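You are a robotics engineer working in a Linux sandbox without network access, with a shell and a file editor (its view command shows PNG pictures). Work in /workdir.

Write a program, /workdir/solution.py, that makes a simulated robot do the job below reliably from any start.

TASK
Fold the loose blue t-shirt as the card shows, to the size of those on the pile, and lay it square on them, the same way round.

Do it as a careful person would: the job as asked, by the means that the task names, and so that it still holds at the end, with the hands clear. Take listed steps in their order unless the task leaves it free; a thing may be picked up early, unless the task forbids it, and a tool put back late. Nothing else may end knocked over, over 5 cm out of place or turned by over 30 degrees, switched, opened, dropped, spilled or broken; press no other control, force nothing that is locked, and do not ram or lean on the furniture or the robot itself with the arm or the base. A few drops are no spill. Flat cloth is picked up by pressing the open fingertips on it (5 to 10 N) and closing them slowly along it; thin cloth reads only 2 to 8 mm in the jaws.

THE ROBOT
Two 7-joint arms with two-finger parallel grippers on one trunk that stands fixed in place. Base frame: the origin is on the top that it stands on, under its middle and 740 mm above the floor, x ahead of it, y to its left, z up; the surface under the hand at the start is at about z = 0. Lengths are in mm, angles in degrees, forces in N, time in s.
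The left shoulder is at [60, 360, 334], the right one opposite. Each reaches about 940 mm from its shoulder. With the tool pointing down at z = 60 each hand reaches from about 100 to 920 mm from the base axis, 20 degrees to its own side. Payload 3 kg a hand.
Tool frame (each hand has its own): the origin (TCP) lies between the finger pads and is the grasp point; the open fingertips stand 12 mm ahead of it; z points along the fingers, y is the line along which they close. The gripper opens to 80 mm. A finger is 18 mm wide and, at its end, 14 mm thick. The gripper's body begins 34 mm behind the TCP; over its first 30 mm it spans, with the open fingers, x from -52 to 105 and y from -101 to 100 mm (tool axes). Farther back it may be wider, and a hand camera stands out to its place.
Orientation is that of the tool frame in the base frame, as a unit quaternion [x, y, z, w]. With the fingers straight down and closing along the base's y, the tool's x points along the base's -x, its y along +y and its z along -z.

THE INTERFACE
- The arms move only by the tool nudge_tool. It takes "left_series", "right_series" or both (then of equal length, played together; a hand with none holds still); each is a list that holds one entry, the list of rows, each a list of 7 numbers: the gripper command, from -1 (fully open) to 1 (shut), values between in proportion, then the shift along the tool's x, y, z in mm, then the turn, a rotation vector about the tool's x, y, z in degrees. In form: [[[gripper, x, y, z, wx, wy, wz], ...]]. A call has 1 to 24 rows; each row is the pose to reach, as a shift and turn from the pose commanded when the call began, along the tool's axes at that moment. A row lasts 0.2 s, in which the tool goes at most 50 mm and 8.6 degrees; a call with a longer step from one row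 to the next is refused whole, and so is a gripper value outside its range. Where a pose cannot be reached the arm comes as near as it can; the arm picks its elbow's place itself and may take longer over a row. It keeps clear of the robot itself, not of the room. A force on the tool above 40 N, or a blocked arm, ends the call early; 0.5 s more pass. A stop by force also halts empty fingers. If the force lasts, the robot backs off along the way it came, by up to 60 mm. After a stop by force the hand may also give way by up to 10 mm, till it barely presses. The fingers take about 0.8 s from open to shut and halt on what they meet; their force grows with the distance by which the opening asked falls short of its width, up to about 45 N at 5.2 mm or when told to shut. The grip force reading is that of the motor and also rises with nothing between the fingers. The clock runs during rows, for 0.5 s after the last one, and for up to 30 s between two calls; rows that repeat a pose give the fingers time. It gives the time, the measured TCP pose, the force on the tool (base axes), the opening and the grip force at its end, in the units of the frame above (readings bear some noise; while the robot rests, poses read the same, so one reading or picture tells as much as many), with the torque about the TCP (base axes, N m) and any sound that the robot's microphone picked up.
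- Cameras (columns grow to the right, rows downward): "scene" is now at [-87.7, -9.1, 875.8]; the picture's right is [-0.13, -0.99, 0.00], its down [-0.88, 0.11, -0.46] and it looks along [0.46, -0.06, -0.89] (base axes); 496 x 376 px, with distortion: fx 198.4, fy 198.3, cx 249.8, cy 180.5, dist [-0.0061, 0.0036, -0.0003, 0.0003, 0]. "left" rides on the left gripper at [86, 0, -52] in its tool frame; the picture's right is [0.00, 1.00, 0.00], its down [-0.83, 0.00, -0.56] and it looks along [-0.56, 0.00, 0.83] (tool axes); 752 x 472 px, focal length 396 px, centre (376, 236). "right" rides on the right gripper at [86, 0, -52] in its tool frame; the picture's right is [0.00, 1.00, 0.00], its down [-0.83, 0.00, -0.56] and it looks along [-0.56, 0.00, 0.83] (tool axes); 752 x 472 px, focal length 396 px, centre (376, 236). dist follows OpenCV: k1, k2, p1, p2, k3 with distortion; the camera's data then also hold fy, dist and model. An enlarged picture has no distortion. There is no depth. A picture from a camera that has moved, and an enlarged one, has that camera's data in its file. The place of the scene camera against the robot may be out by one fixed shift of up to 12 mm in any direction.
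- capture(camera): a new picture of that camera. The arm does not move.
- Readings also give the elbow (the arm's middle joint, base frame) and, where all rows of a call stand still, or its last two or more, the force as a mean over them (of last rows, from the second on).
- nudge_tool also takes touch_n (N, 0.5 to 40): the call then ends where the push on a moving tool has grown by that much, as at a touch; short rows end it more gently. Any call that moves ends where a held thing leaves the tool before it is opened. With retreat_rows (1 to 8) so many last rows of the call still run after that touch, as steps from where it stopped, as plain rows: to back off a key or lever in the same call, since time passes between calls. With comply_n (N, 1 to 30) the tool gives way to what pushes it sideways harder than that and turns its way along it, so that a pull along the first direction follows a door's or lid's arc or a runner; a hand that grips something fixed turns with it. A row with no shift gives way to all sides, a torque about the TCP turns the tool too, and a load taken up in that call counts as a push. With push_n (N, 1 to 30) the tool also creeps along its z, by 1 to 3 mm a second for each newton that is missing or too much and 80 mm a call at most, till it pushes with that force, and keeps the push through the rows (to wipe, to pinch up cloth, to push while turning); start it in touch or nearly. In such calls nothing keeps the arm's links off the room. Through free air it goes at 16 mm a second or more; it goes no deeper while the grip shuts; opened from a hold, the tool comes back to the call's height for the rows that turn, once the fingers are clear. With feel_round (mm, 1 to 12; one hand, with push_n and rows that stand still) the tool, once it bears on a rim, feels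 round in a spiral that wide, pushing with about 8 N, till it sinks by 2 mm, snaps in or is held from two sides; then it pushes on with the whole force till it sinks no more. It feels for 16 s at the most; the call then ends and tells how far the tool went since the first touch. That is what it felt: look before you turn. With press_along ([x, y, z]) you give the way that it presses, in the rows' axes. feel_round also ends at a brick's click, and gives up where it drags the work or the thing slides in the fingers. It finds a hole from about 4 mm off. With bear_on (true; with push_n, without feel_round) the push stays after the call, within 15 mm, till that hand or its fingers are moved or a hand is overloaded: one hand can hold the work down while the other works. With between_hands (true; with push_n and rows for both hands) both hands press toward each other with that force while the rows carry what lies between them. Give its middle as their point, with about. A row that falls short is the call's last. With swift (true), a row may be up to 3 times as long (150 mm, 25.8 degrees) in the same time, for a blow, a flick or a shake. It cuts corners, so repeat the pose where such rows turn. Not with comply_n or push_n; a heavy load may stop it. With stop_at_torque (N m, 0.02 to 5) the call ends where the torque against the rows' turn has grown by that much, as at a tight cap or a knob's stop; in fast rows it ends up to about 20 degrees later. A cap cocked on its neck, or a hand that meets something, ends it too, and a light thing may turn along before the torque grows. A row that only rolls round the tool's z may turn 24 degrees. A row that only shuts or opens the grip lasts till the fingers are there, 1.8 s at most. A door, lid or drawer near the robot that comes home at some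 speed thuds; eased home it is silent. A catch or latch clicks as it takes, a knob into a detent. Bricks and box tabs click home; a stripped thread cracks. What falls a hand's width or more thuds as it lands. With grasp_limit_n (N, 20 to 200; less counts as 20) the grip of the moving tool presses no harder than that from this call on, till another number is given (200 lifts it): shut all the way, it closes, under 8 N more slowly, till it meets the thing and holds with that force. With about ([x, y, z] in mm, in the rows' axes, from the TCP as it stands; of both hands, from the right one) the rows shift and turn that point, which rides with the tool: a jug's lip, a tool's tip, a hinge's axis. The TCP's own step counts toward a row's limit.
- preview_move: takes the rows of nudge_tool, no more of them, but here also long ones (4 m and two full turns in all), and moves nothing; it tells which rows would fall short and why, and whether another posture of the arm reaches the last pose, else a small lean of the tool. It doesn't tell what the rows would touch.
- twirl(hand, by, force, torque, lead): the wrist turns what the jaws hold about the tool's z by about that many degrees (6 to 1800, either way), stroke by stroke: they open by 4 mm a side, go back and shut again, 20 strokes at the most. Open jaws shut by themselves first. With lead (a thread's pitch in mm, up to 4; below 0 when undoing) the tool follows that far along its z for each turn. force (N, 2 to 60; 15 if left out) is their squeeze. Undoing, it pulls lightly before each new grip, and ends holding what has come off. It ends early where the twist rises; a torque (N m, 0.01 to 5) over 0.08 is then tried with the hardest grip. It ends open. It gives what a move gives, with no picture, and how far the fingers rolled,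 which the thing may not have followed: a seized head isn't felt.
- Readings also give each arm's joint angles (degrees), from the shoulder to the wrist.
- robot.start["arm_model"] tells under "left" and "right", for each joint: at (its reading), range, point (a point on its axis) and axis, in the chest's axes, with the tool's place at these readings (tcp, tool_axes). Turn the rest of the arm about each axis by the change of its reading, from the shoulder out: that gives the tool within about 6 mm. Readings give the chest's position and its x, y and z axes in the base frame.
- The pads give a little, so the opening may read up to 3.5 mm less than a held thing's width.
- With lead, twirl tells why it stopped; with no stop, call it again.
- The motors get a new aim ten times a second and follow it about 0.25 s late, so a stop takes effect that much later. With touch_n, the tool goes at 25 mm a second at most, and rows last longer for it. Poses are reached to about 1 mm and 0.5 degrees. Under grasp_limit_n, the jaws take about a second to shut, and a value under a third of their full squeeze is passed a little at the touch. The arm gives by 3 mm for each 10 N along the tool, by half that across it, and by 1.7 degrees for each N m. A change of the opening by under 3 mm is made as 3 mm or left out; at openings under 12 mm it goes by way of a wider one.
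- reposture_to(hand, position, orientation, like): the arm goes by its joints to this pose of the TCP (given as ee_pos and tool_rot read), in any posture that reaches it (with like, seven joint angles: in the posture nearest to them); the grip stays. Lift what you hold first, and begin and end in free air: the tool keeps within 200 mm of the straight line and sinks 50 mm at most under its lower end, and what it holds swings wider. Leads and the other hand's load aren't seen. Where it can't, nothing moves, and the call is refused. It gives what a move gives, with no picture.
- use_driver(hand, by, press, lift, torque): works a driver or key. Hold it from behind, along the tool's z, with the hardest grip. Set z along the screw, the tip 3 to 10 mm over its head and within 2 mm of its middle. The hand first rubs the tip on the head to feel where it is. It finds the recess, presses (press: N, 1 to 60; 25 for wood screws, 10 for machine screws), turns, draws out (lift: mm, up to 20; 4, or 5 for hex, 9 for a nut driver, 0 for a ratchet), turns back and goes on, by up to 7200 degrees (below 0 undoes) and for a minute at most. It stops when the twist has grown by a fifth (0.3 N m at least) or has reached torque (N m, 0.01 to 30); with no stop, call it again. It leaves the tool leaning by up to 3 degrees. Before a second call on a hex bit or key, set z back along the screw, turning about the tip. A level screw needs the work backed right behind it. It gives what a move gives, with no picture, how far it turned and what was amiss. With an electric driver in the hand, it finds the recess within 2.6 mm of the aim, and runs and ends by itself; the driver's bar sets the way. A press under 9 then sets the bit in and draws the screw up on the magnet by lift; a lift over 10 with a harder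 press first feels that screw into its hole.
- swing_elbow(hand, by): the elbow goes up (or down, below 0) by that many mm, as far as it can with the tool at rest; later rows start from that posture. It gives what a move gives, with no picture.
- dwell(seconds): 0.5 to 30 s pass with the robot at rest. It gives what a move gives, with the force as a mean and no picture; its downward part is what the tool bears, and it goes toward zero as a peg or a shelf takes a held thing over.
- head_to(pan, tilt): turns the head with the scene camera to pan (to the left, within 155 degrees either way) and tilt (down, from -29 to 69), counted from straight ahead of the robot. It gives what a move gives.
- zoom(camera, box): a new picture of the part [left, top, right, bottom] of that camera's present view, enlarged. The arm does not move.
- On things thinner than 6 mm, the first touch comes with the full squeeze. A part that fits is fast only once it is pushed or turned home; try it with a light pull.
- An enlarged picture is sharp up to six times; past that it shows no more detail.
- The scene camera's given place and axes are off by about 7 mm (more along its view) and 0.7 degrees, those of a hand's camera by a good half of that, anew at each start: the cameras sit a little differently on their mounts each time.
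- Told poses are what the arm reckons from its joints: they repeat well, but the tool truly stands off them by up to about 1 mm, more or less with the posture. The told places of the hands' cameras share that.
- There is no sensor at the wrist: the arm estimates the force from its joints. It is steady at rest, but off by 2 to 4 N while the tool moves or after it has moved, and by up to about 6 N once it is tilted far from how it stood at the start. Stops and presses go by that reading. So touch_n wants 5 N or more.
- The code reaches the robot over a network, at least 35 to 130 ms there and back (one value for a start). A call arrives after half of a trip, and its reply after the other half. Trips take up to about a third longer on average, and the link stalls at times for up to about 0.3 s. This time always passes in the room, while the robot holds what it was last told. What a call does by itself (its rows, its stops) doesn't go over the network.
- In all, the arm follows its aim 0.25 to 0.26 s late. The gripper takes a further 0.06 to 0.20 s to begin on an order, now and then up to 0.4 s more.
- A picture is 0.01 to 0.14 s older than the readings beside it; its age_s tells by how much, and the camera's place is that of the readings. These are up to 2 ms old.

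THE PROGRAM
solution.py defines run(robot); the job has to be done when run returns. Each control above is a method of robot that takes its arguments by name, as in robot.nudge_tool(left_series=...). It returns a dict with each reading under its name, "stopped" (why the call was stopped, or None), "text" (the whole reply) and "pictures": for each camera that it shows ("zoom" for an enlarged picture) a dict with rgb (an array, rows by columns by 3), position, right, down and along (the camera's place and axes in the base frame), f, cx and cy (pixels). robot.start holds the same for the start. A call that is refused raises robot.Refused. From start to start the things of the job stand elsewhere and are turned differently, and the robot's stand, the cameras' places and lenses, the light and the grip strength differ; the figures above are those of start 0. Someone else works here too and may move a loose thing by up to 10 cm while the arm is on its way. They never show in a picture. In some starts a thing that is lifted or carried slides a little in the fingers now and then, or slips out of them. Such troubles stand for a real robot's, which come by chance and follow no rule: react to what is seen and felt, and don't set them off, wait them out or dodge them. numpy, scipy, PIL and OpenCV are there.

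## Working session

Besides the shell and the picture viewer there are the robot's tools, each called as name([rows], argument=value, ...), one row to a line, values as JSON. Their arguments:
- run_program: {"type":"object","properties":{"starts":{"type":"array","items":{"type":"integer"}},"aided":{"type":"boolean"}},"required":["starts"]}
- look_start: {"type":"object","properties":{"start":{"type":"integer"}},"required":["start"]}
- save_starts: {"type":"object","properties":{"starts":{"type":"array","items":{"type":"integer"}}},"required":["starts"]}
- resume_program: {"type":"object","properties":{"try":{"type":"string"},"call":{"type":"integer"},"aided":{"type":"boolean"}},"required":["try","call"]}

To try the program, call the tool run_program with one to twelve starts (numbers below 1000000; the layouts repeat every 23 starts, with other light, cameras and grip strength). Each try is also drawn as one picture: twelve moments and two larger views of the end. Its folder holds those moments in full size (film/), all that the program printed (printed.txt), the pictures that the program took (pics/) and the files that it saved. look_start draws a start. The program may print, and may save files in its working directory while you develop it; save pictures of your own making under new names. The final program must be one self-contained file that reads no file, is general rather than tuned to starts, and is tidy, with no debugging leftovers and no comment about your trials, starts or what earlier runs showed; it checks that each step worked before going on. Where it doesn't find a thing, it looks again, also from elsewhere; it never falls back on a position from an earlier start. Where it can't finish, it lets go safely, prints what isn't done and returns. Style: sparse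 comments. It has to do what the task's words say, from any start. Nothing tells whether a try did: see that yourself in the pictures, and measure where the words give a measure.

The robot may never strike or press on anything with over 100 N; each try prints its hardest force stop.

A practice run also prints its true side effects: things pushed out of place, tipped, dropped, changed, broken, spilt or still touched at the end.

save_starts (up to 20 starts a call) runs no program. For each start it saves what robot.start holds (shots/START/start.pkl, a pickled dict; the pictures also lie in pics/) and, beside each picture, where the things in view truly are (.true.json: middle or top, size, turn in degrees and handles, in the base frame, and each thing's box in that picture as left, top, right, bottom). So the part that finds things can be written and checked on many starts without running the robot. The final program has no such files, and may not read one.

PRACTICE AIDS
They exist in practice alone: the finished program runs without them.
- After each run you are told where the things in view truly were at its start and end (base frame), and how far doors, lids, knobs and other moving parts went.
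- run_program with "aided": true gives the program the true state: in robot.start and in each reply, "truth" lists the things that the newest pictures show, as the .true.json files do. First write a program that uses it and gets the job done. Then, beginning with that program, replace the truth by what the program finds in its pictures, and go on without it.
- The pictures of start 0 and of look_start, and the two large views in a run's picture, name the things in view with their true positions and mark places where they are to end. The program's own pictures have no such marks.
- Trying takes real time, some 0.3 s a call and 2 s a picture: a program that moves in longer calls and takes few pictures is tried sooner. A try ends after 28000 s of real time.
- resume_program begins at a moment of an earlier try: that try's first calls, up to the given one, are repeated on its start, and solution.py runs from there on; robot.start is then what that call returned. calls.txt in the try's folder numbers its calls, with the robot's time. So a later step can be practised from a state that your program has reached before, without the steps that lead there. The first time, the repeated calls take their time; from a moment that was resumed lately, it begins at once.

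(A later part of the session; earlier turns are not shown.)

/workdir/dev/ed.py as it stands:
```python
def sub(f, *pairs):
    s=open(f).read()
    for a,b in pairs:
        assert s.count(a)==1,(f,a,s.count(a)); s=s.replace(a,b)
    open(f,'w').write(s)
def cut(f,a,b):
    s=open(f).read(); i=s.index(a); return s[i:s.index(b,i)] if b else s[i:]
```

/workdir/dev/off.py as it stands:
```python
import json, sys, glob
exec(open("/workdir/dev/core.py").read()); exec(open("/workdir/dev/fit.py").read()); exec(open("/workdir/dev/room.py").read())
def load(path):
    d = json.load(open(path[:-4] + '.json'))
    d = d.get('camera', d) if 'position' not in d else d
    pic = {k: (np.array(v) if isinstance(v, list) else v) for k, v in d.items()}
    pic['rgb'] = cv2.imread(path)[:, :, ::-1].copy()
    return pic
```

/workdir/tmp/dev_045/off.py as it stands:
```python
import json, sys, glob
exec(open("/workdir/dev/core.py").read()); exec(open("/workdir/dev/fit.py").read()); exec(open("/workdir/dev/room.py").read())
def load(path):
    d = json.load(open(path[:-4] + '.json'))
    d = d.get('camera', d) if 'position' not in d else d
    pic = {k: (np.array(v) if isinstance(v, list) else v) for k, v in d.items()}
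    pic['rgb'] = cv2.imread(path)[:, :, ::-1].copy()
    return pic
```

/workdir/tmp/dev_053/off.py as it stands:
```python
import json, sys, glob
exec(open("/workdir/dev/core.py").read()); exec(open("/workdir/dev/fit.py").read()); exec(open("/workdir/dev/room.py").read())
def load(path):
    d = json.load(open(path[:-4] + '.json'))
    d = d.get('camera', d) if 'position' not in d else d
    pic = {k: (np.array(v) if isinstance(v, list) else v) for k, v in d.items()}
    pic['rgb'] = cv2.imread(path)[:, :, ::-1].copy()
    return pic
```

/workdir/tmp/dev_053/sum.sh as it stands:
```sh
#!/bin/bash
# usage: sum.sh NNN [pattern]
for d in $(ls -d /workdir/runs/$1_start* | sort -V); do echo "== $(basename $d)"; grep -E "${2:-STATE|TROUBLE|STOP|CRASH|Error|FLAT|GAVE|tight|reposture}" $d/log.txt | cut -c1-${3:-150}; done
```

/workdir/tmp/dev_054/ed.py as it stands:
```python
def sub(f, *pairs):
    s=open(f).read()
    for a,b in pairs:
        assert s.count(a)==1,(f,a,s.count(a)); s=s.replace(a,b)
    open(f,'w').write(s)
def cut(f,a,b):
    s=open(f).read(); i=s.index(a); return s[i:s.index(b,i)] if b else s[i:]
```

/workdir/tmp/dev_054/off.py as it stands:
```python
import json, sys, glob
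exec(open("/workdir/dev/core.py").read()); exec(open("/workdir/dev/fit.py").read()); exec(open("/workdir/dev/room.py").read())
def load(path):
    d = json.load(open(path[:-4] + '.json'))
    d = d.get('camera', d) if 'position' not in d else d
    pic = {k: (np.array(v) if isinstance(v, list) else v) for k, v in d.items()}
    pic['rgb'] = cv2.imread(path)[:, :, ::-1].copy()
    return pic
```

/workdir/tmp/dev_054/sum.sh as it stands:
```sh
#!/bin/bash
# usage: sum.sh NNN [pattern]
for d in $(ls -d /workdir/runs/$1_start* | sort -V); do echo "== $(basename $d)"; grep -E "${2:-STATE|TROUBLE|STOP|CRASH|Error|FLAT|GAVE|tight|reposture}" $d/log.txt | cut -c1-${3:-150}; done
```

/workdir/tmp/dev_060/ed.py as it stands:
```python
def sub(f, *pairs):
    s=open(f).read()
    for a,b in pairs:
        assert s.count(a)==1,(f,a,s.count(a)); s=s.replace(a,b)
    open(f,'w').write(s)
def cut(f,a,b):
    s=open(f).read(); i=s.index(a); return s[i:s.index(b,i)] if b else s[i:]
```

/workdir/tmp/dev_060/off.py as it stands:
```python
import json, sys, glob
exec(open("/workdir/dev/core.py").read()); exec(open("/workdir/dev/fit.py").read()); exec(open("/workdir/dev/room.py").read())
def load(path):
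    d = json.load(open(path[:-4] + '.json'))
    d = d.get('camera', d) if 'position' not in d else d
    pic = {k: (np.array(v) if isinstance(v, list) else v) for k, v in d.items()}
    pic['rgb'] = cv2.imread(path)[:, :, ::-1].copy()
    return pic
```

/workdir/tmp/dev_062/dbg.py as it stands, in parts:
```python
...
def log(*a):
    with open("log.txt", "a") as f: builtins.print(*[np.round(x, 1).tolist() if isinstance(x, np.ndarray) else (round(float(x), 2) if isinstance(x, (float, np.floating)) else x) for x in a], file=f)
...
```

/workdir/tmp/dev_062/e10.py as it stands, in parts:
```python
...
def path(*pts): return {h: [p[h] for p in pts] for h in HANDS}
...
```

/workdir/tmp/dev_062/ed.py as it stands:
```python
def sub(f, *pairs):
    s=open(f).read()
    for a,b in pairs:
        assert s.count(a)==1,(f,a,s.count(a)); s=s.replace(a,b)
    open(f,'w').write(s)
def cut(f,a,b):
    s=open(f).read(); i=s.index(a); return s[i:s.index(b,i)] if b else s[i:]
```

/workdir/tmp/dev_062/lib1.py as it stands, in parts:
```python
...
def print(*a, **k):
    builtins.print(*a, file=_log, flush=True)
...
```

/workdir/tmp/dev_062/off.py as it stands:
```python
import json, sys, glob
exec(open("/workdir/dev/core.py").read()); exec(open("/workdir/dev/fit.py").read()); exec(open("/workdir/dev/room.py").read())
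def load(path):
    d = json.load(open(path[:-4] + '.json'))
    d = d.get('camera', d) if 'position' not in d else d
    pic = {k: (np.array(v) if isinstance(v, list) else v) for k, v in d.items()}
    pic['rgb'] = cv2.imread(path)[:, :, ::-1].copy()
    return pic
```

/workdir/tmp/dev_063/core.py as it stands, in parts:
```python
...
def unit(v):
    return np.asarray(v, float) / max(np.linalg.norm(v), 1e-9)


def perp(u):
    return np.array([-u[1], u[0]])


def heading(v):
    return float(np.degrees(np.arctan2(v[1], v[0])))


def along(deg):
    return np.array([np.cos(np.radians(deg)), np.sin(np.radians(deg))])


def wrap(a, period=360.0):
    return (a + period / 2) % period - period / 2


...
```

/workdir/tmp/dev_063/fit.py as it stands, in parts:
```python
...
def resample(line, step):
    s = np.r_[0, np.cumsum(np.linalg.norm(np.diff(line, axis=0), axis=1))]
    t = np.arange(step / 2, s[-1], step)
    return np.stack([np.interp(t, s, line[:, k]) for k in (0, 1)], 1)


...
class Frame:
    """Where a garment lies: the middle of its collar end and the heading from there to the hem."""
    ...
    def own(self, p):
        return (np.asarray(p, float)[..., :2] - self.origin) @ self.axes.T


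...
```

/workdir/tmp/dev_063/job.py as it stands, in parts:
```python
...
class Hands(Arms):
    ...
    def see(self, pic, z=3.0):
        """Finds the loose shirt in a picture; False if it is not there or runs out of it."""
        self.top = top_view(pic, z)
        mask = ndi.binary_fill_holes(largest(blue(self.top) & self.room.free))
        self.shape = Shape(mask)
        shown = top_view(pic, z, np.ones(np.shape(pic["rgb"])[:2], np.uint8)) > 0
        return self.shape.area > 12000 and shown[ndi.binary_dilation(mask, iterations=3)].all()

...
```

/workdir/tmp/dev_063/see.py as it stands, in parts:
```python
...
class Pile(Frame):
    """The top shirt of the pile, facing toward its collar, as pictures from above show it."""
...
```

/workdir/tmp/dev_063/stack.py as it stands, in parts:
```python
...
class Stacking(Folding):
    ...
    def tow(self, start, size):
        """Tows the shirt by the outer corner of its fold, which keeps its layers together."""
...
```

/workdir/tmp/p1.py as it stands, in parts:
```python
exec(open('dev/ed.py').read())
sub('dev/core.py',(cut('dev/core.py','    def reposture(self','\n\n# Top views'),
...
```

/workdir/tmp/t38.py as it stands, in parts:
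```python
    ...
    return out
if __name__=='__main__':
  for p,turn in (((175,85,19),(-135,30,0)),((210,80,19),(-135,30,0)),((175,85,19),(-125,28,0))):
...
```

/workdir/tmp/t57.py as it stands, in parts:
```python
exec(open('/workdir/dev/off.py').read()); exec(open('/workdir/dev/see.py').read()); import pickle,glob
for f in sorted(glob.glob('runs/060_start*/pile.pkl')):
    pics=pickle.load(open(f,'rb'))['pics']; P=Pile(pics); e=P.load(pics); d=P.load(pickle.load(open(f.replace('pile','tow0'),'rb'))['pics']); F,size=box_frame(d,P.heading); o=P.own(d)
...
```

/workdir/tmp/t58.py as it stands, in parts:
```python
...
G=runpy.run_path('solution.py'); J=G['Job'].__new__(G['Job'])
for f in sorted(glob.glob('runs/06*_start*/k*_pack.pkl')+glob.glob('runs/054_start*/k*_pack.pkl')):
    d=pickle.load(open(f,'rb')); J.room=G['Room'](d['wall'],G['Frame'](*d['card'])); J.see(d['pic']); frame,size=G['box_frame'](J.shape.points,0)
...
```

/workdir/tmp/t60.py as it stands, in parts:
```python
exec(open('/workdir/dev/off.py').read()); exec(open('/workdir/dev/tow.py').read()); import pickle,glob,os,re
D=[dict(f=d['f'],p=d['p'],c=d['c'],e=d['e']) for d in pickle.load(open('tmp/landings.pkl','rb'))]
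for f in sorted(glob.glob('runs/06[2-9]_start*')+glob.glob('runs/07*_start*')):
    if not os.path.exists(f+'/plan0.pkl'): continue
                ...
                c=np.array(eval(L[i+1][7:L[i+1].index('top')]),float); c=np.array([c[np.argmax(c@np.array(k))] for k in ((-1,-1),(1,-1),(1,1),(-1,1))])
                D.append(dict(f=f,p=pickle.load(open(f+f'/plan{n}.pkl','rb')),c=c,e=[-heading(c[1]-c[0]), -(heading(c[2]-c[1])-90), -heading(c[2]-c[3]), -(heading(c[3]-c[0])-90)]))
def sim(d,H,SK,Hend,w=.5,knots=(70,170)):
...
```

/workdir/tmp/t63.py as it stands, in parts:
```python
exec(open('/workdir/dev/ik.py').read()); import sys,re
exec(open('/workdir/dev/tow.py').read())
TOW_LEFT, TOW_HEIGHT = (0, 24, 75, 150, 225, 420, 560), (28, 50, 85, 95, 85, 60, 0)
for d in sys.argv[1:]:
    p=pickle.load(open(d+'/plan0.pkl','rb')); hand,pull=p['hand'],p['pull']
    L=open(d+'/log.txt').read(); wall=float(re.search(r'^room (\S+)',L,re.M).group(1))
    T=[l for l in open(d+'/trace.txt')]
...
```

```bash
cd /workdir; dev/sum.sh 063 "TROUBLE|STOP|CRASH|ROUND|LANDED|TUG|FETCH|PACK|REFUSED|FLAT" 170; cat dev/ends.py
```

```text
== 063_start1012
FLAT
PACK [212.9, 239.7] 0.95 True
267.1 LANDED [6.0, -11.0] -0.0 [216.0, 254.0] 11.0 [-102.0, -138.0] [114.0, 116.0] 16.0 0.93
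== 063_start1014
FLAT
PACK [215.6, 243.2] 0.91 True
311.2 LANDED [-7.9, 1.4] -7.65 [228.1, 240.4] 24.21 [-128.0, -130.0] [98.0, 128.0] 21.0 0.91
TUG [-114.7, 86.1] [9.9, 22.7] 12.68
333.6 LANDED [-9.6, 7.1] -4.9 [221.8, 239.0] 19.82 [-124.0, -118.0] [96.0, 132.0] 17.0 0.92
TUG [-111.2, 90.3] [5.6, 13.0] 14.71
354.2 LANDED [-11.8, 9.8] -1.59 [218.1, 240.2] 15.03 [-122.0, -112.0] [96.0, 132.0] 15.0 0.93
== 063_start1015
FLAT
PACK [211.1, 238.9] 0.94 True
268.4 LANDED [-5.7, -1.4] -1.85 [215.6, 240.6] 9.52 [-114.0, -124.0] [100.0, 120.0] 7.0 0.94
== 063_start1018
190.7 TROUBLE the cloth is not in the fingers
FLAT
PACK [212.0, 244.0] 0.92 True
446.2 LANDED [-2.0, -4.0] 0.0 [224.0, 248.0] 4.0 [-114.0, -128.0] [110.0, 120.0] 7.0 0.9
== 063_start1020
FLAT
PACK [214.6, 238.6] 0.92 True
536.2 LANDED [-4.3, 2.3] -7.13 [230.7, 240.4] 19.45 [-120.0, -126.0] [104.0, 130.0] 13.0 0.9
TUG [-96.4, -123.8] [-22.2, 9.8] 13.58
561.4 LANDED [-14.0, 1.0] -0.0 [232.0, 246.0] 14.0 [-130.0, -122.0] [102.0, 124.0] 23.0 0.9
561.4 ROUND FAILED the shirt does not lie neatly on the pile
FETCH [4.7, -652.1] [-67.6, -18.0] 20.26
FETCH [218.3, -718.0] [22.4, 0.0] 30.77
FLAT
PACK [215.0, 243.0] 0.92 True
914.0 LANDED [-7.1, -1.2] -6.61 [225.3, 240.1] 21.17 [-126.0, -130.0] [100.0, 126.0] 19.0 0.93
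TUG [-110.3, 94.0] [8.8, 20.5] 9.91
934.9 LANDED [-8.3, 0.3] -1.27 [222.9, 245.4] 10.85 [-120.0, -124.0] [102.0, 124.0] 13.0 0.91
== 063_start1021
FLAT
PACK [210.4, 241.5] 0.93 True
252.7 LANDED [10.0, -9.0] -0.0 [212.0, 250.0] 10.0 [-96.0, -134.0] [116.0, 116.0] 12.0 0.93
== 063_start1023
FLAT
202.3 TROUBLE a move fell short
PACK [227.9, 351.8] 0.88 False
214.2 ROUND FAILED the last fold did not come out neat
FLAT
PACK [208.7, 237.3] 0.94 True
456.8 LANDED [3.0, -7.0] -0.0 [214.0, 238.0] 7.0 [-104.0, -126.0] [110.0, 112.0] 10.0 0.94
== 063_start1024
FLAT
PACK [229.5, 236.4] 0.92 True
322.0 ROUND FAILED the last fold did not come out neat
FLAT
PACK [212.8, 236.9] 0.94 True
723.8 LANDED [-10.2, 10.2] -5.44 [226.3, 244.4] 21.61 [-128.0, -120.0] [98.0, 136.0] 21.0 0.92
TUG [88.0, -93.3] [-3.3, -23.5] 6.25
750.0 LANDED [-8.9, 3.2] -4.69 [212.7, 247.1] 18.76 [-118.0, -124.0] [98.0, 130.0] 11.0 0.96
TUG [84.0, -106.0] [-5.3, -16.1] 7.8
776.5 LANDED [-2.0, -4.0] -0.0 [216.0, 248.0] 4.0 [-110.0, -128.0] [106.0, 120.0] 6.0 0.95
== 063_start1026
FLAT
PACK [203.1, 244.0] 0.96 True
256.3 LANDED [-1.0, -1.0] -0.0 [214.0, 250.0] 1.0 [-108.0, -126.0] [106.0, 124.0] 4.0 0.93
== 063_start1027
FLAT
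PACK [211.0, 239.7] 0.93 True
269.0 LANDED [-2.0, -4.0] 0.0 [208.0, 244.0] 4.0 [-106.0, -126.0] [102.0, 118.0] 5.0 0.96
== 063_start1030
FLAT
PACK [210.2, 241.3] 0.93 True
273.8 LANDED [3.0, 3.5] -2.86 [220.7, 245.4] 8.94 [-110.0, -122.0] [114.0, 122.0] 7.0 0.93
== 063_start1033
FLAT
PACK [206.6, 243.9] 0.93 True
269.1 LANDED [4.1, -9.9] 2.34 [211.3, 247.9] 14.1 [-100.0, -134.0] [114.0, 116.0] 12.0 0.95
TUG [111.6, 98.4] [-2.9, 7.7] 6.61
296.6 LANDED [6.2, -7.2] 1.74 [214.9, 245.1] 10.3 [-100.0, -132.0] [114.0, 116.0] 10.0 0.95
# usage: ends.py cols tag dirs... ; package on the pile in the pile's frame, with heights
import sys; exec(open('/workdir/dev/off.py').read()); exec(open('/workdir/dev/see.py').read()); import pickle, os
cols=int(sys.argv[1]); ims=[]
for f in sys.argv[3:]:
    if not os.path.exists(f+f'/{sys.argv[2]}.pkl'): continue
    d=pickle.load(open(f+f'/{sys.argv[2]}.pkl','rb')); P=Frame(*d['pile'][:2]); H=d['pile'][2]; pics=d['pics']
    g=np.arange(180,-180,-2.0); xy=P.table(np.stack(np.meshgrid(g[10:-10],g),-1)); Z=relief(pics,xy,np.arange(-10,140,2.0))+4
    g=np.arange(180,-180,-1.0); xy=P.table(np.stack(np.meshgrid(g[20:-20],g),-1))
    im=cv2.remap(np.asarray(pics[0]['rgb']),project(pics[0],np.dstack([xy,np.full(xy.shape[:2],H+12)])).astype(np.float32),None,cv2.INTER_CUBIC)[:,:,::-1].astype(np.float32)
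    b=warmth(im[:,:,::-1])<-0.3; m=np.median(im[...,0][b]); im=np.where(b[...,None],im*(im[...,0]/m)[...,None]**1.2*170/m,im*0.8).clip(0,255).astype(np.uint8)
    col=cv2.resize(cv2.applyColorMap(np.clip((Z-H)*255/50,0,255).astype(np.uint8),cv2.COLORMAP_JET),(160,180)); col[~(cv2.resize(ndi.binary_fill_holes(b).astype(np.uint8),(160,180))>0)]=0
    cv2.rectangle(im,(160-107,180-122),(160+107,180+122),(0,255,0),1); cv2.putText(im,f.split('start')[-1],(2,14),0,.5,(0,255,255),1)
    for t in d['truth'] or []:
        if t['name']=='blue t-shirt':
            for p in t['corners']: v,u=P.own(p); cv2.circle(im,(int(160-v),int(180-u)),2,(0,0,255),-1)
    ims.append(np.hstack([im,np.vstack([col,col*0])]) if os.environ.get('Z') else im)
ims+=[ims[0]*0]*(-len(ims)%cols)
if os.path.exists('/workdir/tmp/m.png'): os.remove('/workdir/tmp/m.png')
cv2.imwrite('/workdir/tmp/m.png',np.vstack([np.hstack(ims[i:i+cols]) for i in range(0,len(ims),cols)]))
```

View /workdir/runs/063_start1012/film.png

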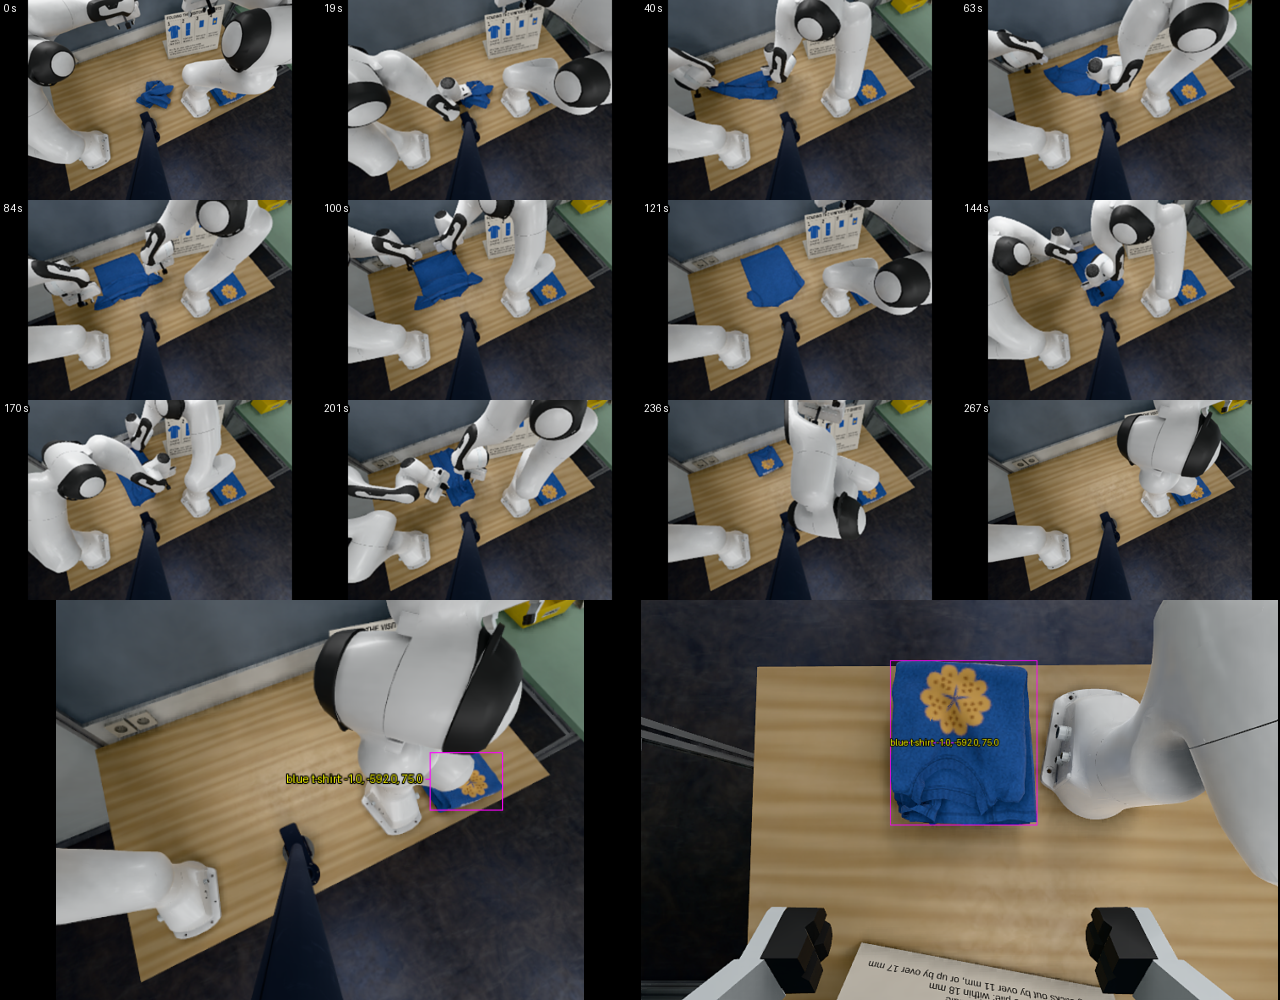

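```bash
cd /workdir; sed -i "s|    if not os.path.exists(f+f'/{sys.argv\[2\]}.pkl'): continue|    tag=sys.argv[2] if sys.argv[2]!='last' else sorted(glob.glob(f+'/tow*.pkl'),key=lambda s:(len(s),s))[-1].split('/')[-1][:-4]\n    if not os.path.exists(f+f'/{tag}.pkl'): continue|; s|open(f+f'/{sys.argv\[2\]}.pkl','rb')|open(f+f'/{tag}.pkl','rb')|" dev/ends.py; Z=1 python dev/ends.py 3 last runs/063_start*
```

```text
(no output)
```

View /workdir/tmp/m.png

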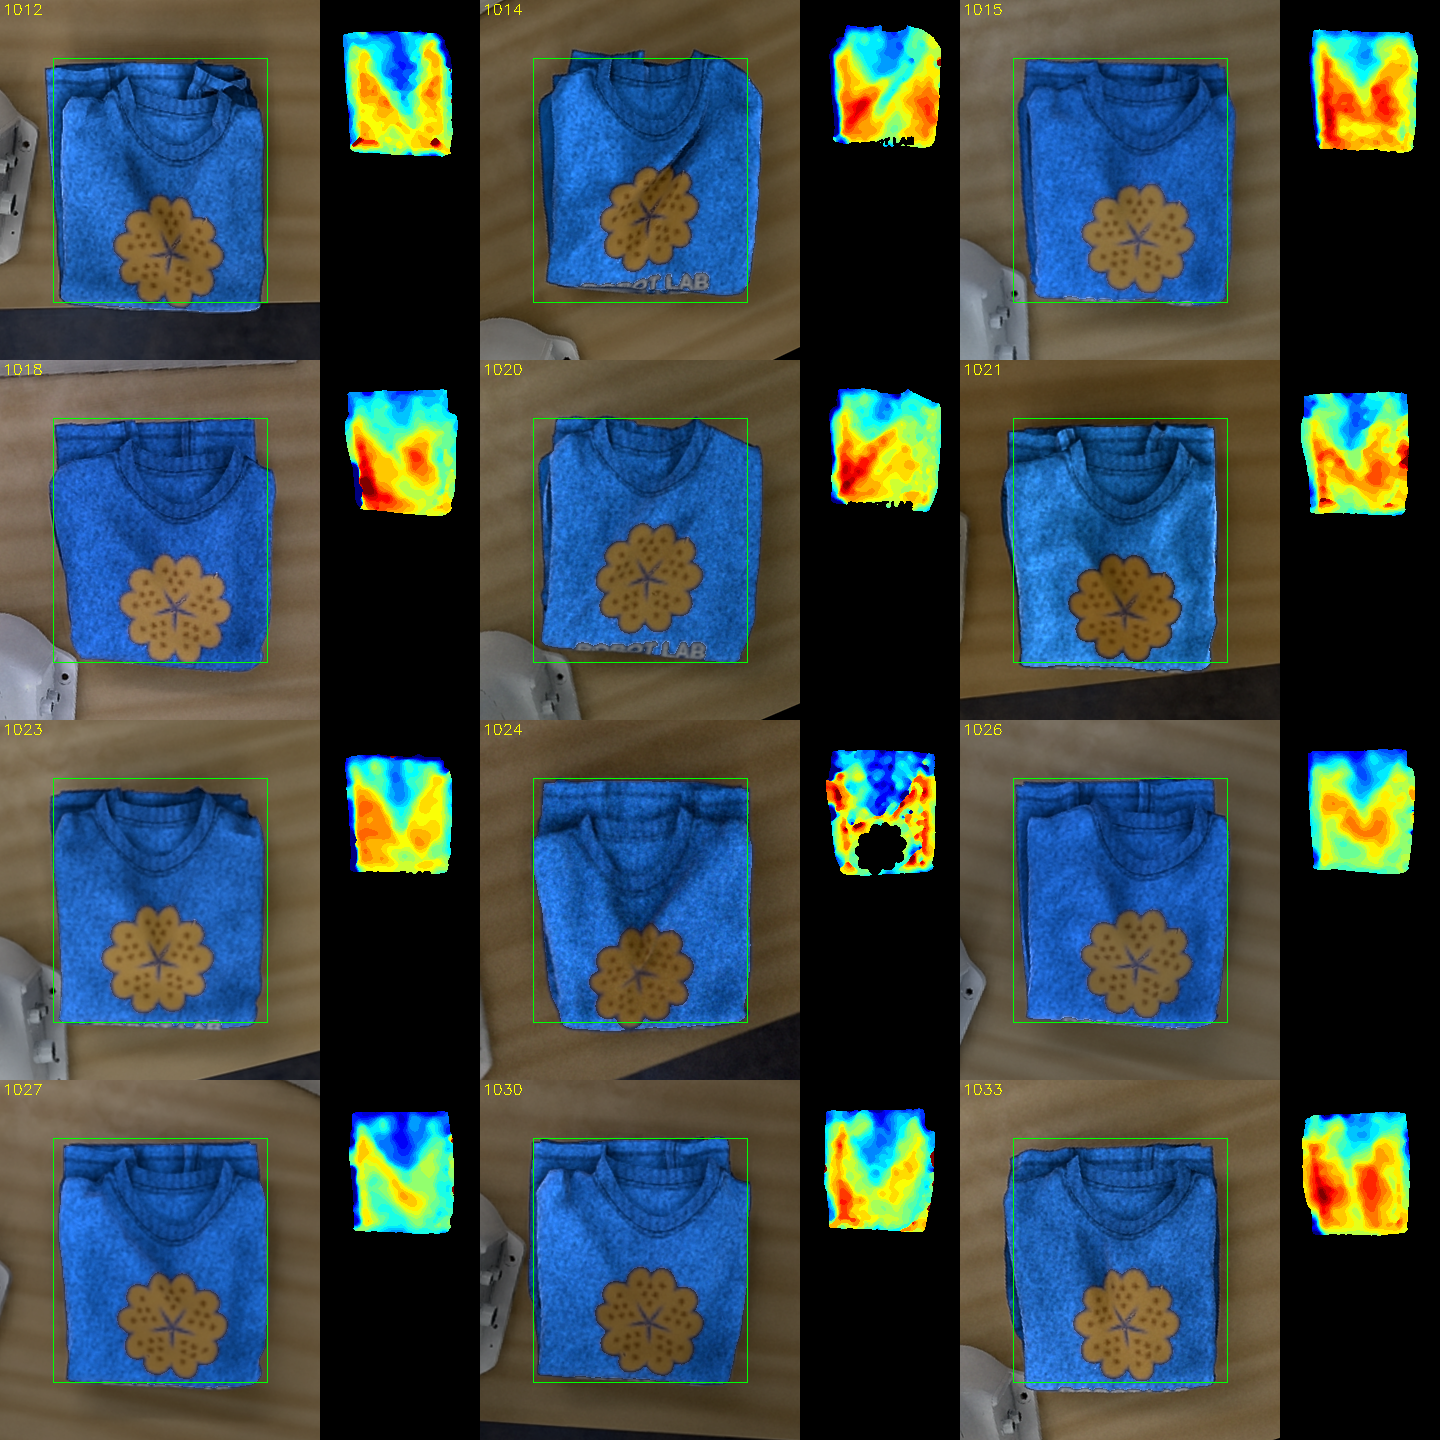

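```bash
cd /workdir; cat > tmp/t65.py <<'E'
exec(open('/workdir/dev/off.py').read()); import pickle,os
T=lambda d:next((t for t in d['truth'] or [] if t['name']=='blue t-shirt'),None)
for f in sorted(glob.glob('runs/06[02]_start*')):
    ks=sorted(glob.glob(f+'/k*.pkl')); i=next((i for i,k in enumerate(ks) if 'side' in k),None)
    if i is None or not os.path.exists(f+'/tow0.pkl') or i+2>=len(ks): continue
    t=T(pickle.load(open(ks[i-1],'rb'))); c=np.array(t['own_corners'])[:,:2]; n=np.array(t['neck'][:2])
    F=Frame(c[:2].mean(0),heading(c[2:].mean(0)-c[:2].mean(0))); s=f[5:]+f' flat neck v {F.own(n)[0]:.0f}'
    for k in ks[i+1:i+3]:
        t=T(pickle.load(open(k,'rb'))); c=np.array(t['corners'])[:,:2]; m,_,a=cv2.minAreaRect(c.astype(np.float32)); B=Frame(m,wrap(a,90)); s+=f" | {k[-8:-4]} neck {B.own(t['neck']).round()} top {t['top_z']}"
    d=pickle.load(open(f+'/tow0.pkl','rb')); t=T(d); P=Frame(*d['pile'][:2]); c=np.array(t['corners'])[:,:2]; m,_,a=cv2.minAreaRect(c.astype(np.float32)); B=Frame(m,P.heading+wrap(a-P.heading,90))
    print(s,'| landed',B.own(t['neck']).round(),'top',t['top_z']-62)
print(t)
E
python tmp/t65.py; python - <<'E'
exec(open('/workdir/dev/off.py').read())
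D={1014:((295,-660),(186,-616),(196,-602),-115),1015:((231,-635),(131,-594),(145,-583),-103),1018:((267,-599),(170,-569),(186,-565),-97),1020:((248,-637),(147,-588),(157,-581),-112),1021:((118,-641),(16,-615),(32,-621),-96),1023:((212,-601),(103,-575),(121,-580),-103),1024:((129,-674),(35,-652),(52,-650),-109),1026:((277,-595),(173,-592),(185,-584),-77),1027:((195,-622),(90,-627),(104,-620),-81),1030:((158,-599),(53,-583),(63,-584),-86),1033:((241,-627),(143,-578),(159,-588),-108)}
for k,(n,m,p,y) in D.items(): P=Frame(p,y+90); print(k,'neck',P.own(n).round(),'middle',P.own(m).round())
E
```

```text
060_start69 flat neck v -12 | side neck [   7. -240.] top 42.0 | pack neck [-6. 91.] top 37.0 | landed [-20.  87.] top 36.0
060_start71 flat neck v 4 | side neck [  21. -233.] top 37.0 | pack neck [  8. 104.] top 43.0 | landed [-7. 98.] top 42.0
060_start72 flat neck v -19 | side neck [   3. -241.] top 37.0 | pack neck [-16.  95.] top 41.0 | landed [-31.  87.] top 38.0
060_start75 flat neck v 14 | side neck [ -42. -235.] top 39.0 | pack neck [-11. 103.] top 41.0 | landed [-25.  95.] top 44.0
060_start78 flat neck v 0 | side neck [ -39. -230.] top 38.0 | pack neck [-10.  86.] top 44.0 | landed [-25.  75.] top 37.0
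060_start79 flat neck v -15 | side neck [ -45. -235.] top 37.0 | pack neck [-16.  99.] top 38.0 | landed [-29.  90.] top 37.0
060_start80 flat neck v 4 | side neck [  -4. -236.] top 40.0 | pack neck [-6. 94.] top 39.0 | landed [-28.  82.] top 37.0
060_start81 flat neck v -1 | side neck [   9. -242.] top 34.0 | pack neck [ 4. 91.] top 38.0 | landed [-18.  89.] top 38.0
060_start83 flat neck v -11 | side neck [  -1. -239.] top 37.0 | pack neck [  1. 105.] top 42.0 | landed [-16.  95.] top 40.0
060_start87 flat neck v -1 | side neck [  13. -241.] top 39.0 | pack neck [ -8. 106.] top 37.0 | landed [-20. 100.] top 35.0
060_start88 flat neck v -3 | side neck [   4. -239.] top 40.0 | pack neck [ -3. 102.] top 38.0 | landed [-15.  94.] top 41.0
062_start100 flat neck v -7 | side neck [  16. -239.] top 32.0 | pack neck [  -5. -172.] top 83.0 | landed [-5. 89.] top 46.0
062_start105 flat neck v -3 | side neck [  -2. -238.] top 42.0 | pack neck [ 17. 107.] top 39.0 | landed [ 6. 98.] top 47.0
062_start107 flat neck v -21 | side neck [   2. -226.] top 39.0 | pack neck [ 1. 93.] top 39.0 | landed [-9. 88.] top 37.0
062_start108 flat neck v 10 | side neck [  -2. -239.] top 39.0 | pack neck [-6. 92.] top 41.0 | landed [-17.  85.] top 42.0
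062_start109 flat neck v -9 | side neck [   6. -238.] top 39.0 | pack neck [-3. 92.] top 41.0 | landed [-8. 88.] top -23.0
062_start112 flat neck v -11 | side neck [  12. -240.] top 40.0 | pack neck [37. 94.] top 45.0 | landed [-4. 81.] top 43.0
062_start113 flat neck v -3 | side neck [ -13. -242.] top 44.0 | pack neck [-9. 92.] top 45.0 | landed [-30.  80.] top 39.0
062_start114 flat neck v 53 | side neck [   4. -238.] top 39.0 | pack neck [  0. 104.] top 42.0 | landed [-18.  96.] top 35.0
062_start93 flat neck v 13 | side neck [   7. -241.] top 38.0 | pack neck [-1. 99.] top 42.0 | landed [-14.  88.] top 41.0
062_start96 flat neck v 11 | side neck [  14. -240.] top 35.0 | pack neck [ 9. 99.] top 40.0 | landed [-6. 90.] top 41.0
062_start97 flat neck v -4 | side neck [   4. -240.] top 41.0 | pack neck [-1. 96.] top 36.0 | landed [-12.  93.] top 34.0
062_start99 flat neck v -16 | side neck [ -29. -229.] top 38.0 | pack neck [-4. 97.] top 35.0 | landed [-24.  80.] top 41.0
{'name': 'blue t-shirt', 'centre': [84.0, -570.0, 75.0], 'corners': [[2.0, -686.0, 72.0], [239.0, -616.0, 76.0], [188.0, -431.0, 59.0], [-35.0, -504.0, 74.0]], 'top_z': 103.0, 'own_corners': [[203.0, -492.0, 72.0], [229.0, -579.0, 79.0], [41.0, -618.0, 76.0], [13.0, -504.0, 72.0]], 'lies_open': 0.28, 'neck': [179.0, -559.0, 68.0]}
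1014 neck [-11. 114.] middle [-17.  -3.]
1015 neck [-31.  95.] middle [-14. -11.]
1018 neck [-24.  85.] middle [ -6. -15.]
1020 neck [-18. 105.] middle [-10.  -7.]
1021 neck [-11.  88.] middle [  4. -17.]
1023 neck [ 0. 93.] middle [  1. -19.]
1024 neck [ 2. 81.] middle [ -7. -15.]
1026 neck [-31.  87.] middle [ -5. -13.]
1027 neck [-16.  90.] middle [ -5. -15.]
1030 neck [-22.  94.] middle [  2. -10.]
1033 neck [-12.  90.] middle [  5. -18.]
```

```bash
cd /workdir; cat > dev/land.py <<'E'
# collects landings (own perception) into tmp/land.pkl
exec(open('/workdir/dev/off.py').read()); exec(open('/workdir/dev/see.py').read()); exec(open('/workdir/dev/tow.py').read()); import pickle,os,re
DB=pickle.load(open('/workdir/tmp/land.pkl','rb')) if os.path.exists('/workdir/tmp/land.pkl') else {}
for f in sorted(glob.glob('runs/06*_start*')+glob.glob('runs/07*_start*')+glob.glob('runs/08*_start*')):
    if not os.path.exists(f+'/plan0.pkl') or not os.path.exists(f+'/pile.pkl'): continue
    L=[l for l in open(f+'/log.txt').read().split('\n') if not l.startswith('   END')]; n=-1; k=0; pile=None
    ev=[l for l in L if re.search('^TOW|LANDED|^FETCH|ROUND',l)]
    for i,l in enumerate(ev):
        if l.startswith('TOW'):
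            n+=1
            if (f,n) in DB or i+1>=len(ev) or 'LANDED' not in ev[i+1]: continue
            pile=pile or Pile(pickle.load(open(f+'/pile.pkl','rb'))['pics'])
            d=pickle.load(open(f+f'/tow{k}.pkl','rb')); p=pickle.load(open(f+f'/plan{n}.pkl','rb'))
            dots=pile.load(d['pics']); P=Frame(*p['pile'][:2]); DB[f,n]=dict(p=p,own=P.own(dots).astype(np.float32),truth=d['truth'],k=k)
        elif 'LANDED' in l or l.startswith('FETCH'): k+=1
pickle.dump(DB,open('/workdir/tmp/land.pkl','wb'))
def sides(own):
    v,u=own.T; out=[]
    for a,b,s,rng in ((u,v,1,(-85,85)),(u,v,-1,(-85,85)),(v,u,-1,(-70,70)),(v,u,1,(-70,70))):
        t=np.arange(*rng,6.)+np.median(a); e=np.array([(s*b[abs(a-x)<3.1]).max(initial=0)*s for x in t]); m,c=np.polyfit(t,e,1)
        out.append((np.degrees(np.arctan(m))*(1 if a is u else -1),c))
    return np.array(out)
if __name__=='__main__' and len(sys.argv)>1:
  for (f,n),d in DB.items():
    s=sides(d['own']); print(f[5:].replace('start',''),n,'L',int(f.split('start')[1])%23,'ph',round(d['p']['pile'][1]),'ang',s[:,0].round().tolist(),'mean',s[:,0].mean().round(1),'c',d['own'].mean(0).round().tolist(),'edges',s[:,1].round().tolist())
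E
time python dev/land.py 1
```

```text
062_100 0 L 8 ph -22 ang [5.0, 0.0, -2.0, -1.0] mean 0.6 c [-2.0, 12.0] edges [99.0, -104.0, -94.0, 117.0]
062_105 0 L 13 ph 10 ang [6.0, 6.0, 19.0, 4.0] mean 8.8 c [5.0, 7.0] edges [106.0, -100.0, -100.0, 106.0]
062_107 0 L 15 ph 7 ang [1.0, 3.0, 21.0, 8.0] mean 8.3 c [-0.0, 5.0] edges [105.0, -106.0, -102.0, 106.0]
062_108 0 L 16 ph 2 ang [7.0, 6.0, 18.0, 11.0] mean 10.4 c [6.0, 4.0] edges [108.0, -99.0, -98.0, 106.0]
062_109 1 L 17 ph -8 ang [6.0, 1.0, -1.0, 0.0] mean 1.6 c [-7.0, 16.0] edges [97.0, -112.0, -119.0, 119.0]
062_112 0 L 20 ph -4 ang [4.0, 4.0, 1.0, -0.0] mean 2.4 c [-6.0, 19.0] edges [99.0, -114.0, -86.0, 121.0]
062_113 0 L 21 ph -18 ang [6.0, 4.0, 17.0, -0.0] mean 6.9 c [-3.0, 19.0] edges [93.0, -110.0, -85.0, 122.0]
062_114 0 L 22 ph 8 ang [-1.0, -1.0, -3.0, -2.0] mean -1.8 c [-5.0, 14.0] edges [99.0, -111.0, -111.0, 114.0]
062_93 0 L 1 ph 18 ang [9.0, 7.0, 31.0, 10.0] mean 14.4 c [12.0, 3.0] edges [114.0, -95.0, -93.0, 108.0]
062_93 1 L 1 ph 18 ang [4.0, 4.0, 13.0, 2.0] mean 5.9 c [5.0, 9.0] edges [112.0, -103.0, -96.0, 114.0]
062_96 0 L 4 ph 3 ang [-1.0, -0.0, -8.0, -6.0] mean -3.9 c [-16.0, 17.0] edges [91.0, -123.0, -111.0, 125.0]
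062_97 0 L 5 ph 17 ang [6.0, 3.0, -0.0, 7.0] mean 3.9 c [6.0, 7.0] edges [108.0, -97.0, -123.0, 109.0]
062_99 0 L 7 ph 13 ang [3.0, 4.0, 16.0, 2.0] mean 6.3 c [9.0, 12.0] edges [111.0, -97.0, -89.0, 119.0]
063_1012 0 L 0 ph -1 ang [4.0, 6.0, 13.0, 0.0] mean 5.8 c [7.0, 7.0] edges [108.0, -99.0, -97.0, 115.0]
063_1014 0 L 2 ph -26 ang [1.0, -1.0, -11.0, -15.0] mean -6.6 c [-13.0, 10.0] edges [92.0, -120.0, -112.0, 116.0]
063_1015 0 L 3 ph -13 ang [3.0, 1.0, 2.0, -2.0] mean 0.9 c [-6.0, 14.0] edges [94.0, -111.0, -114.0, 117.0]
063_1018 0 L 6 ph -8 ang [8.0, 4.0, 0.0, 1.0] mean 3.4 c [-4.0, 17.0] edges [97.0, -109.0, -97.0, 119.0]
063_1020 0 L 8 ph -23 ang [4.0, 4.0, -26.0, -6.0] mean -6.2 c [-13.0, 18.0] edges [89.0, -114.0, -82.0, 121.0]
063_1020 1 L 8 ph -23 ang [-3.0, -2.0, -7.0, -12.0] mean -5.9 c [-12.0, 9.0] edges [94.0, -117.0, -115.0, 114.0]
063_1021 0 L 9 ph -7 ang [4.0, -0.0, 10.0, 2.0] mean 3.8 c [9.0, 10.0] edges [109.0, -94.0, -100.0, 113.0]
063_1023 0 L 11 ph -13 ang [6.0, 3.0, -1.0, -5.0] mean 0.9 c [2.0, 5.0] edges [102.0, -100.0, -122.0, 105.0]
063_1024 0 L 12 ph -20 ang [-4.0, -1.0, -10.0, -6.0] mean -5.4 c [-12.0, 22.0] edges [97.0, -119.0, -103.0, 128.0]
063_1026 0 L 14 ph 12 ang [4.0, 2.0, -4.0, 1.0] mean 0.6 c [1.0, 15.0] edges [100.0, -105.0, -122.0, 120.0]
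063_1027 0 L 15 ph 8 ang [4.0, 2.0, -3.0, 1.0] mean 1.2 c [-4.0, 10.0] edges [92.0, -104.0, -123.0, 115.0]
063_1030 0 L 18 ph 4 ang [0.0, 2.0, 13.0, 1.0] mean 4.1 c [5.0, 15.0] edges [109.0, -104.0, -87.0, 118.0]
063_1033 0 L 21 ph -19 ang [3.0, 1.0, 7.0, 7.0] mean 4.6 c [5.0, 4.0] edges [108.0, -99.0, -125.0, 109.0]
real	0m12.906s
user	0m11.384s
sys	0m0.520s
```

```bash
cd /workdir; python - <<'E'
exec(open('dev/ed.py').read())
sub('dev/land.py',("    v,u=own.T; out=[]","    H=cv2.convexHull(own)[:,0]; v,u=resample(np.vstack([H,H[:1]]).astype(float),2.0).T; out=[]"),("+np.median(a)","+(a.max()+a.min())/2"))
E
cat > tmp/t66.py <<'E'
import sys; sys.argv=sys.argv[:1]
exec(open('/workdir/dev/land.py').read())
D=[dict(f=d['f'][5:].replace('start',''),p=d['p'],y=np.mean(d['e']),m=d['c'].mean(0)) for d in pickle.load(open('tmp/landings.pkl','rb'))]
diff=[]
for (f,n),d in DB.items():
    s=sides(d['own']); y=s[:,0].mean(); m=np.array([s[:2,1].mean(),s[2:,1].mean()]); t=next((t for t in d['truth'] or [] if t['name']=='blue t-shirt'),None)
    if t:
        c=Frame(*d['p']['pile'][:2]).own(t['corners']); c=np.array([c[np.argmax(c@np.array(k))] for k in ((-1,-1),(1,-1),(1,1),(-1,1))])
        diff.append((y-np.mean([-heading(c[1]-c[0]), -(heading(c[2]-c[1])-90), -heading(c[2]-c[3]), -(heading(c[3]-c[0])-90)]),*(m-c.mean(0))))
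    D.append(dict(f=f[5:].replace('start',''),p=d['p'],y=y,m=m,s=s))
print('own-truth',np.mean(diff,0).round(1),np.std(diff,0).round(1))
def sim(d,hitch,SK,w=.5):
    p=d['p']; hand=p['hand']; S=Frame(*p['start']); P=Frame(*p['pile'][:2])
    path=resample(hand,6.0); left=np.arange(len(path))[::-1]*6.0; H=hitch(left)
    a0=a=heading(w*unit(hand[0]-S.origin)+(1-w)*unit(np.array([-100,-116])@S.axes))-SK
    for s,l in zip(np.diff(path,axis=0),H): a+=np.degrees(perp(along(a))@s/l)
    return S.heading+a-a0-P.heading
y=np.array([d['y'] for d in D])
if __name__=='__main__':
  for K,x0 in (((70,170),(168,72)),((0,100,200,350),(168,140,80,72)),((0,),(100,)),((0,250),(160,80))):
    r=least_squares(lambda x:np.r_[np.array([sim(d,lambda l:np.interp(l,K,x[1:]),x[0]) for d in D])-y,0.02*(x[1:]-x0)],[5,*x0],x_scale=[1]+[10]*len(x0)); res=-r.fun[:len(D)]; print(K,r.x.round(1),res.std().round(2))
    if len(K)==4: keep=res
  for d,a,b in sorted(zip(D,y,keep),key=lambda e:e[0]['p']['pile'][1]):
    h=d['p']['hand']; P=Frame(*d['p']['pile'][:2]); path=resample(h,6.0); dirs=[wrap(heading(path[-k]-path[-k-2])-P.heading) for k in (1,12,25,40,60)]
    print(d['f'],'L',int(d['f'].split('_')[1])%23,'ph',round(P.heading),P.origin.round().tolist(),'y',round(a,1),'res',round(b,1),'dirs',np.round(dirs).tolist(),d['m'].round().tolist())
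E
python tmp/t66.py
```

```text
own-truth [-0.2 -1.8 -2.5] [1.2 4.1 1.9]
(70, 170) [  6.5 163.1  62.2] 2.54
(0, 100, 200, 350) [  6.4 204.8 107.9  72.8  35.4] 2.54
(0,) [  3.6 136.9] 3.32
(0, 250) [  6.5 179.1  40.8] 2.55
060_71 L 2 ph -26 [192.0, -602.0] y 8.6 res 3.1 dirs [-175.0, -158.0, -125.0, -100.0, -73.0] [9.0, -11.0]
063_1014 L 2 ph -26 [194.0, -606.0] y -6.1 res -5.6 dirs [-176.0, -164.0, -139.0, -101.0, -76.0] [-12.0, 1.0]
063_1020 L 8 ph -23 [153.0, -586.0] y -5.5 res -5.0 dirs [-162.0, -156.0, -140.0, -115.0, -89.0] [-11.0, -1.0]
063_1020 L 8 ph -23 [153.0, -586.0] y -2.9 res -2.3 dirs [-163.0, -157.0, -141.0, -116.0, -90.0] [-9.0, 3.0]
062_100 L 8 ph -22 [153.0, -579.0] y 0.3 res 0.9 dirs [-164.0, -156.0, -139.0, -114.0, -87.0] [-1.0, -3.0]
054_58 L 12 ph -20 [54.0, -652.0] y 2.0 res -1.0 dirs [-155.0, -147.0, -135.0, -123.0, -104.0] [-6.0, 5.0]
063_1024 L 12 ph -20 [52.0, -655.0] y -4.8 res -4.8 dirs [-160.0, -154.0, -138.0, -115.0, -97.0] [-11.0, 10.0]
060_81 L 12 ph -20 [53.0, -653.0] y 2.0 res -0.2 dirs [-162.0, -152.0, -135.0, -121.0, -101.0] [5.0, 5.0]
063_1033 L 21 ph -19 [157.0, -589.0] y 2.5 res 4.0 dirs [-169.0, -161.0, -141.0, -109.0, -77.0] [5.0, -10.0]
062_113 L 21 ph -18 [160.0, -591.0] y -0.1 res 0.9 dirs [-176.0, -164.0, -138.0, -103.0, -76.0] [-6.0, 1.0]
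060_80 L 11 ph -14 [122.0, -581.0] y 0.7 res 0.6 dirs [-174.0, -162.0, -144.0, -108.0, -75.0] [11.0, 4.0]
060_72 L 3 ph -14 [145.0, -584.0] y 5.9 res 3.6 dirs [-166.0, -152.0, -138.0, -118.0, -98.0] [12.0, 2.0]
063_1023 L 11 ph -13 [119.0, -580.0] y -0.8 res 0.6 dirs [-167.0, -159.0, -144.0, -108.0, -80.0] [2.0, -10.0]
054_57 L 11 ph -13 [120.0, -583.0] y 5.3 res 1.3 dirs [-147.0, -146.0, -137.0, -109.0, -71.0] [1.0, 4.0]
063_1015 L 3 ph -13 [141.0, -588.0] y -0.6 res -0.0 dirs [-161.0, -156.0, -145.0, -120.0, -97.0] [-8.0, -1.0]
060_75 L 6 ph -8 [187.0, -567.0] y 9.6 res 5.1 dirs [175.0, -167.0, -127.0, -93.0, -83.0] [9.0, -8.0]
063_1018 L 6 ph -8 [185.0, -565.0] y 0.8 res 0.8 dirs [174.0, -169.0, -137.0, -88.0, -84.0] [-5.0, -2.0]
062_109 L 17 ph -8 [146.0, -624.0] y 1.6 res 0.9 dirs [-164.0, -156.0, -140.0, -116.0, -96.0] [-8.0, 0.0]
054_52 L 6 ph -8 [185.0, -569.0] y 9.9 res 1.3 dirs [-171.0, -146.0, -123.0, -92.0, -87.0] [8.0, -7.0]
063_1021 L 9 ph -7 [33.0, -625.0] y 0.6 res 0.7 dirs [-143.0, -146.0, -150.0, -148.0, -120.0] [9.0, -7.0]
060_78 L 9 ph -6 [34.0, -620.0] y -4.1 res -1.0 dirs [-150.0, -155.0, -154.0, -140.0, -120.0] [-4.0, 18.0]
062_112 L 20 ph -4 [166.0, -595.0] y 0.6 res -0.1 dirs [-164.0, -154.0, -138.0, -111.0, -100.0] [-6.0, 3.0]
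063_1012 L 0 ph -1 [16.0, -590.0] y 0.4 res -0.0 dirs [-130.0, -138.0, -154.0, -170.0, -131.0] [5.0, -9.0]
054_46 L 0 ph -1 [22.0, -592.0] y -10.8 res -2.0 dirs [-115.0, -148.0, 178.0, -164.0, -130.0] [-23.0, 8.0]
060_69 L 0 ph -1 [19.0, -594.0] y -6.9 res 1.8 dirs [-126.0, -156.0, -178.0, -162.0, -123.0] [-14.0, 15.0]
054_62 L 16 ph 1 [113.0, -587.0] y -1.5 res -1.3 dirs [-143.0, -150.0, -150.0, -133.0, -116.0] [6.0, 12.0]
062_108 L 16 ph 2 [115.0, -588.0] y 4.0 res 2.6 dirs [-149.0, -148.0, -145.0, -133.0, -119.0] [5.0, -7.0]
062_96 L 4 ph 3 [176.0, -624.0] y -3.3 res -3.3 dirs [-166.0, -157.0, -138.0, -115.0, -100.0] [-15.0, 5.0]
060_87 L 18 ph 3 [63.0, -587.0] y -3.6 res 2.8 dirs [-123.0, -154.0, -172.0, -154.0, -128.0] [-1.0, 12.0]
054_64 L 18 ph 4 [64.0, -587.0] y -7.4 res -1.0 dirs [-118.0, -152.0, -174.0, -157.0, -126.0] [-9.0, 21.0]
063_1030 L 18 ph 4 [67.0, -584.0] y -1.1 res -1.1 dirs [-133.0, -141.0, -154.0, -163.0, -131.0] [2.0, 1.0]
062_107 L 15 ph 7 [105.0, -622.0] y 2.9 res 0.7 dirs [-140.0, -143.0, -146.0, -145.0, -130.0] [0.0, -8.0]
054_61 L 15 ph 8 [101.0, -617.0] y -1.9 res -1.4 dirs [-145.0, -149.0, -150.0, -142.0, -128.0] [-2.0, 7.0]
063_1027 L 15 ph 8 [108.0, -619.0] y 0.2 res 0.1 dirs [-145.0, -146.0, -147.0, -143.0, -127.0] [-3.0, -3.0]
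062_114 L 22 ph 8 [256.0, -664.0] y -2.7 res -3.9 dirs [-156.0, -151.0, -141.0, -125.0, -110.0] [-6.0, 0.0]
054_68 L 22 ph 9 [260.0, -665.0] y 5.4 res 2.8 dirs [-162.0, -150.0, -139.0, -122.0, -107.0] [8.0, 0.0]
062_105 L 13 ph 10 [102.0, -590.0] y 5.5 res 2.8 dirs [-128.0, -135.0, -146.0, -156.0, -141.0] [3.0, -7.0]
063_1026 L 14 ph 12 [185.0, -588.0] y -0.1 res 0.3 dirs [-169.0, -161.0, -143.0, -114.0, -100.0] [-2.0, -0.0]
054_60 L 14 ph 12 [187.0, -587.0] y -3.4 res -6.2 dirs [-165.0, -152.0, -137.0, -110.0, -98.0] [-0.0, 13.0]
060_83 L 14 ph 12 [189.0, -588.0] y 1.4 res -2.3 dirs [-164.0, -151.0, -138.0, -113.0, -103.0] [-0.0, 9.0]
062_99 L 7 ph 13 [102.0, -571.0] y 0.7 res -0.1 dirs [-153.0, -154.0, -147.0, -125.0, -122.0] [7.0, -3.0]
054_53 L 7 ph 13 [101.0, -568.0] y -0.6 res 1.1 dirs [-147.0, -157.0, -159.0, -124.0, -121.0] [2.0, 6.0]
060_79 L 10 ph 14 [268.0, -543.0] y 5.4 res 1.9 dirs [-157.0, -148.0, -137.0, -125.0, -117.0] [10.0, -7.0]
062_97 L 5 ph 17 [169.0, -569.0] y 3.1 res 0.6 dirs [-143.0, -143.0, -142.0, -139.0, -135.0] [5.0, -5.0]
062_93 L 1 ph 18 [182.0, -580.0] y 3.1 res 0.4 dirs [-143.0, -143.0, -142.0, -139.0, -134.0] [6.0, -6.0]
062_93 L 1 ph 18 [182.0, -580.0] y 6.3 res 3.8 dirs [-147.0, -146.0, -143.0, -138.0, -132.0] [9.0, -9.0]
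060_88 L 19 ph 19 [159.0, -711.0] y -0.3 res -3.1 dirs [-149.0, -144.0, -140.0, -134.0, -129.0] [-6.0, 4.0]
```

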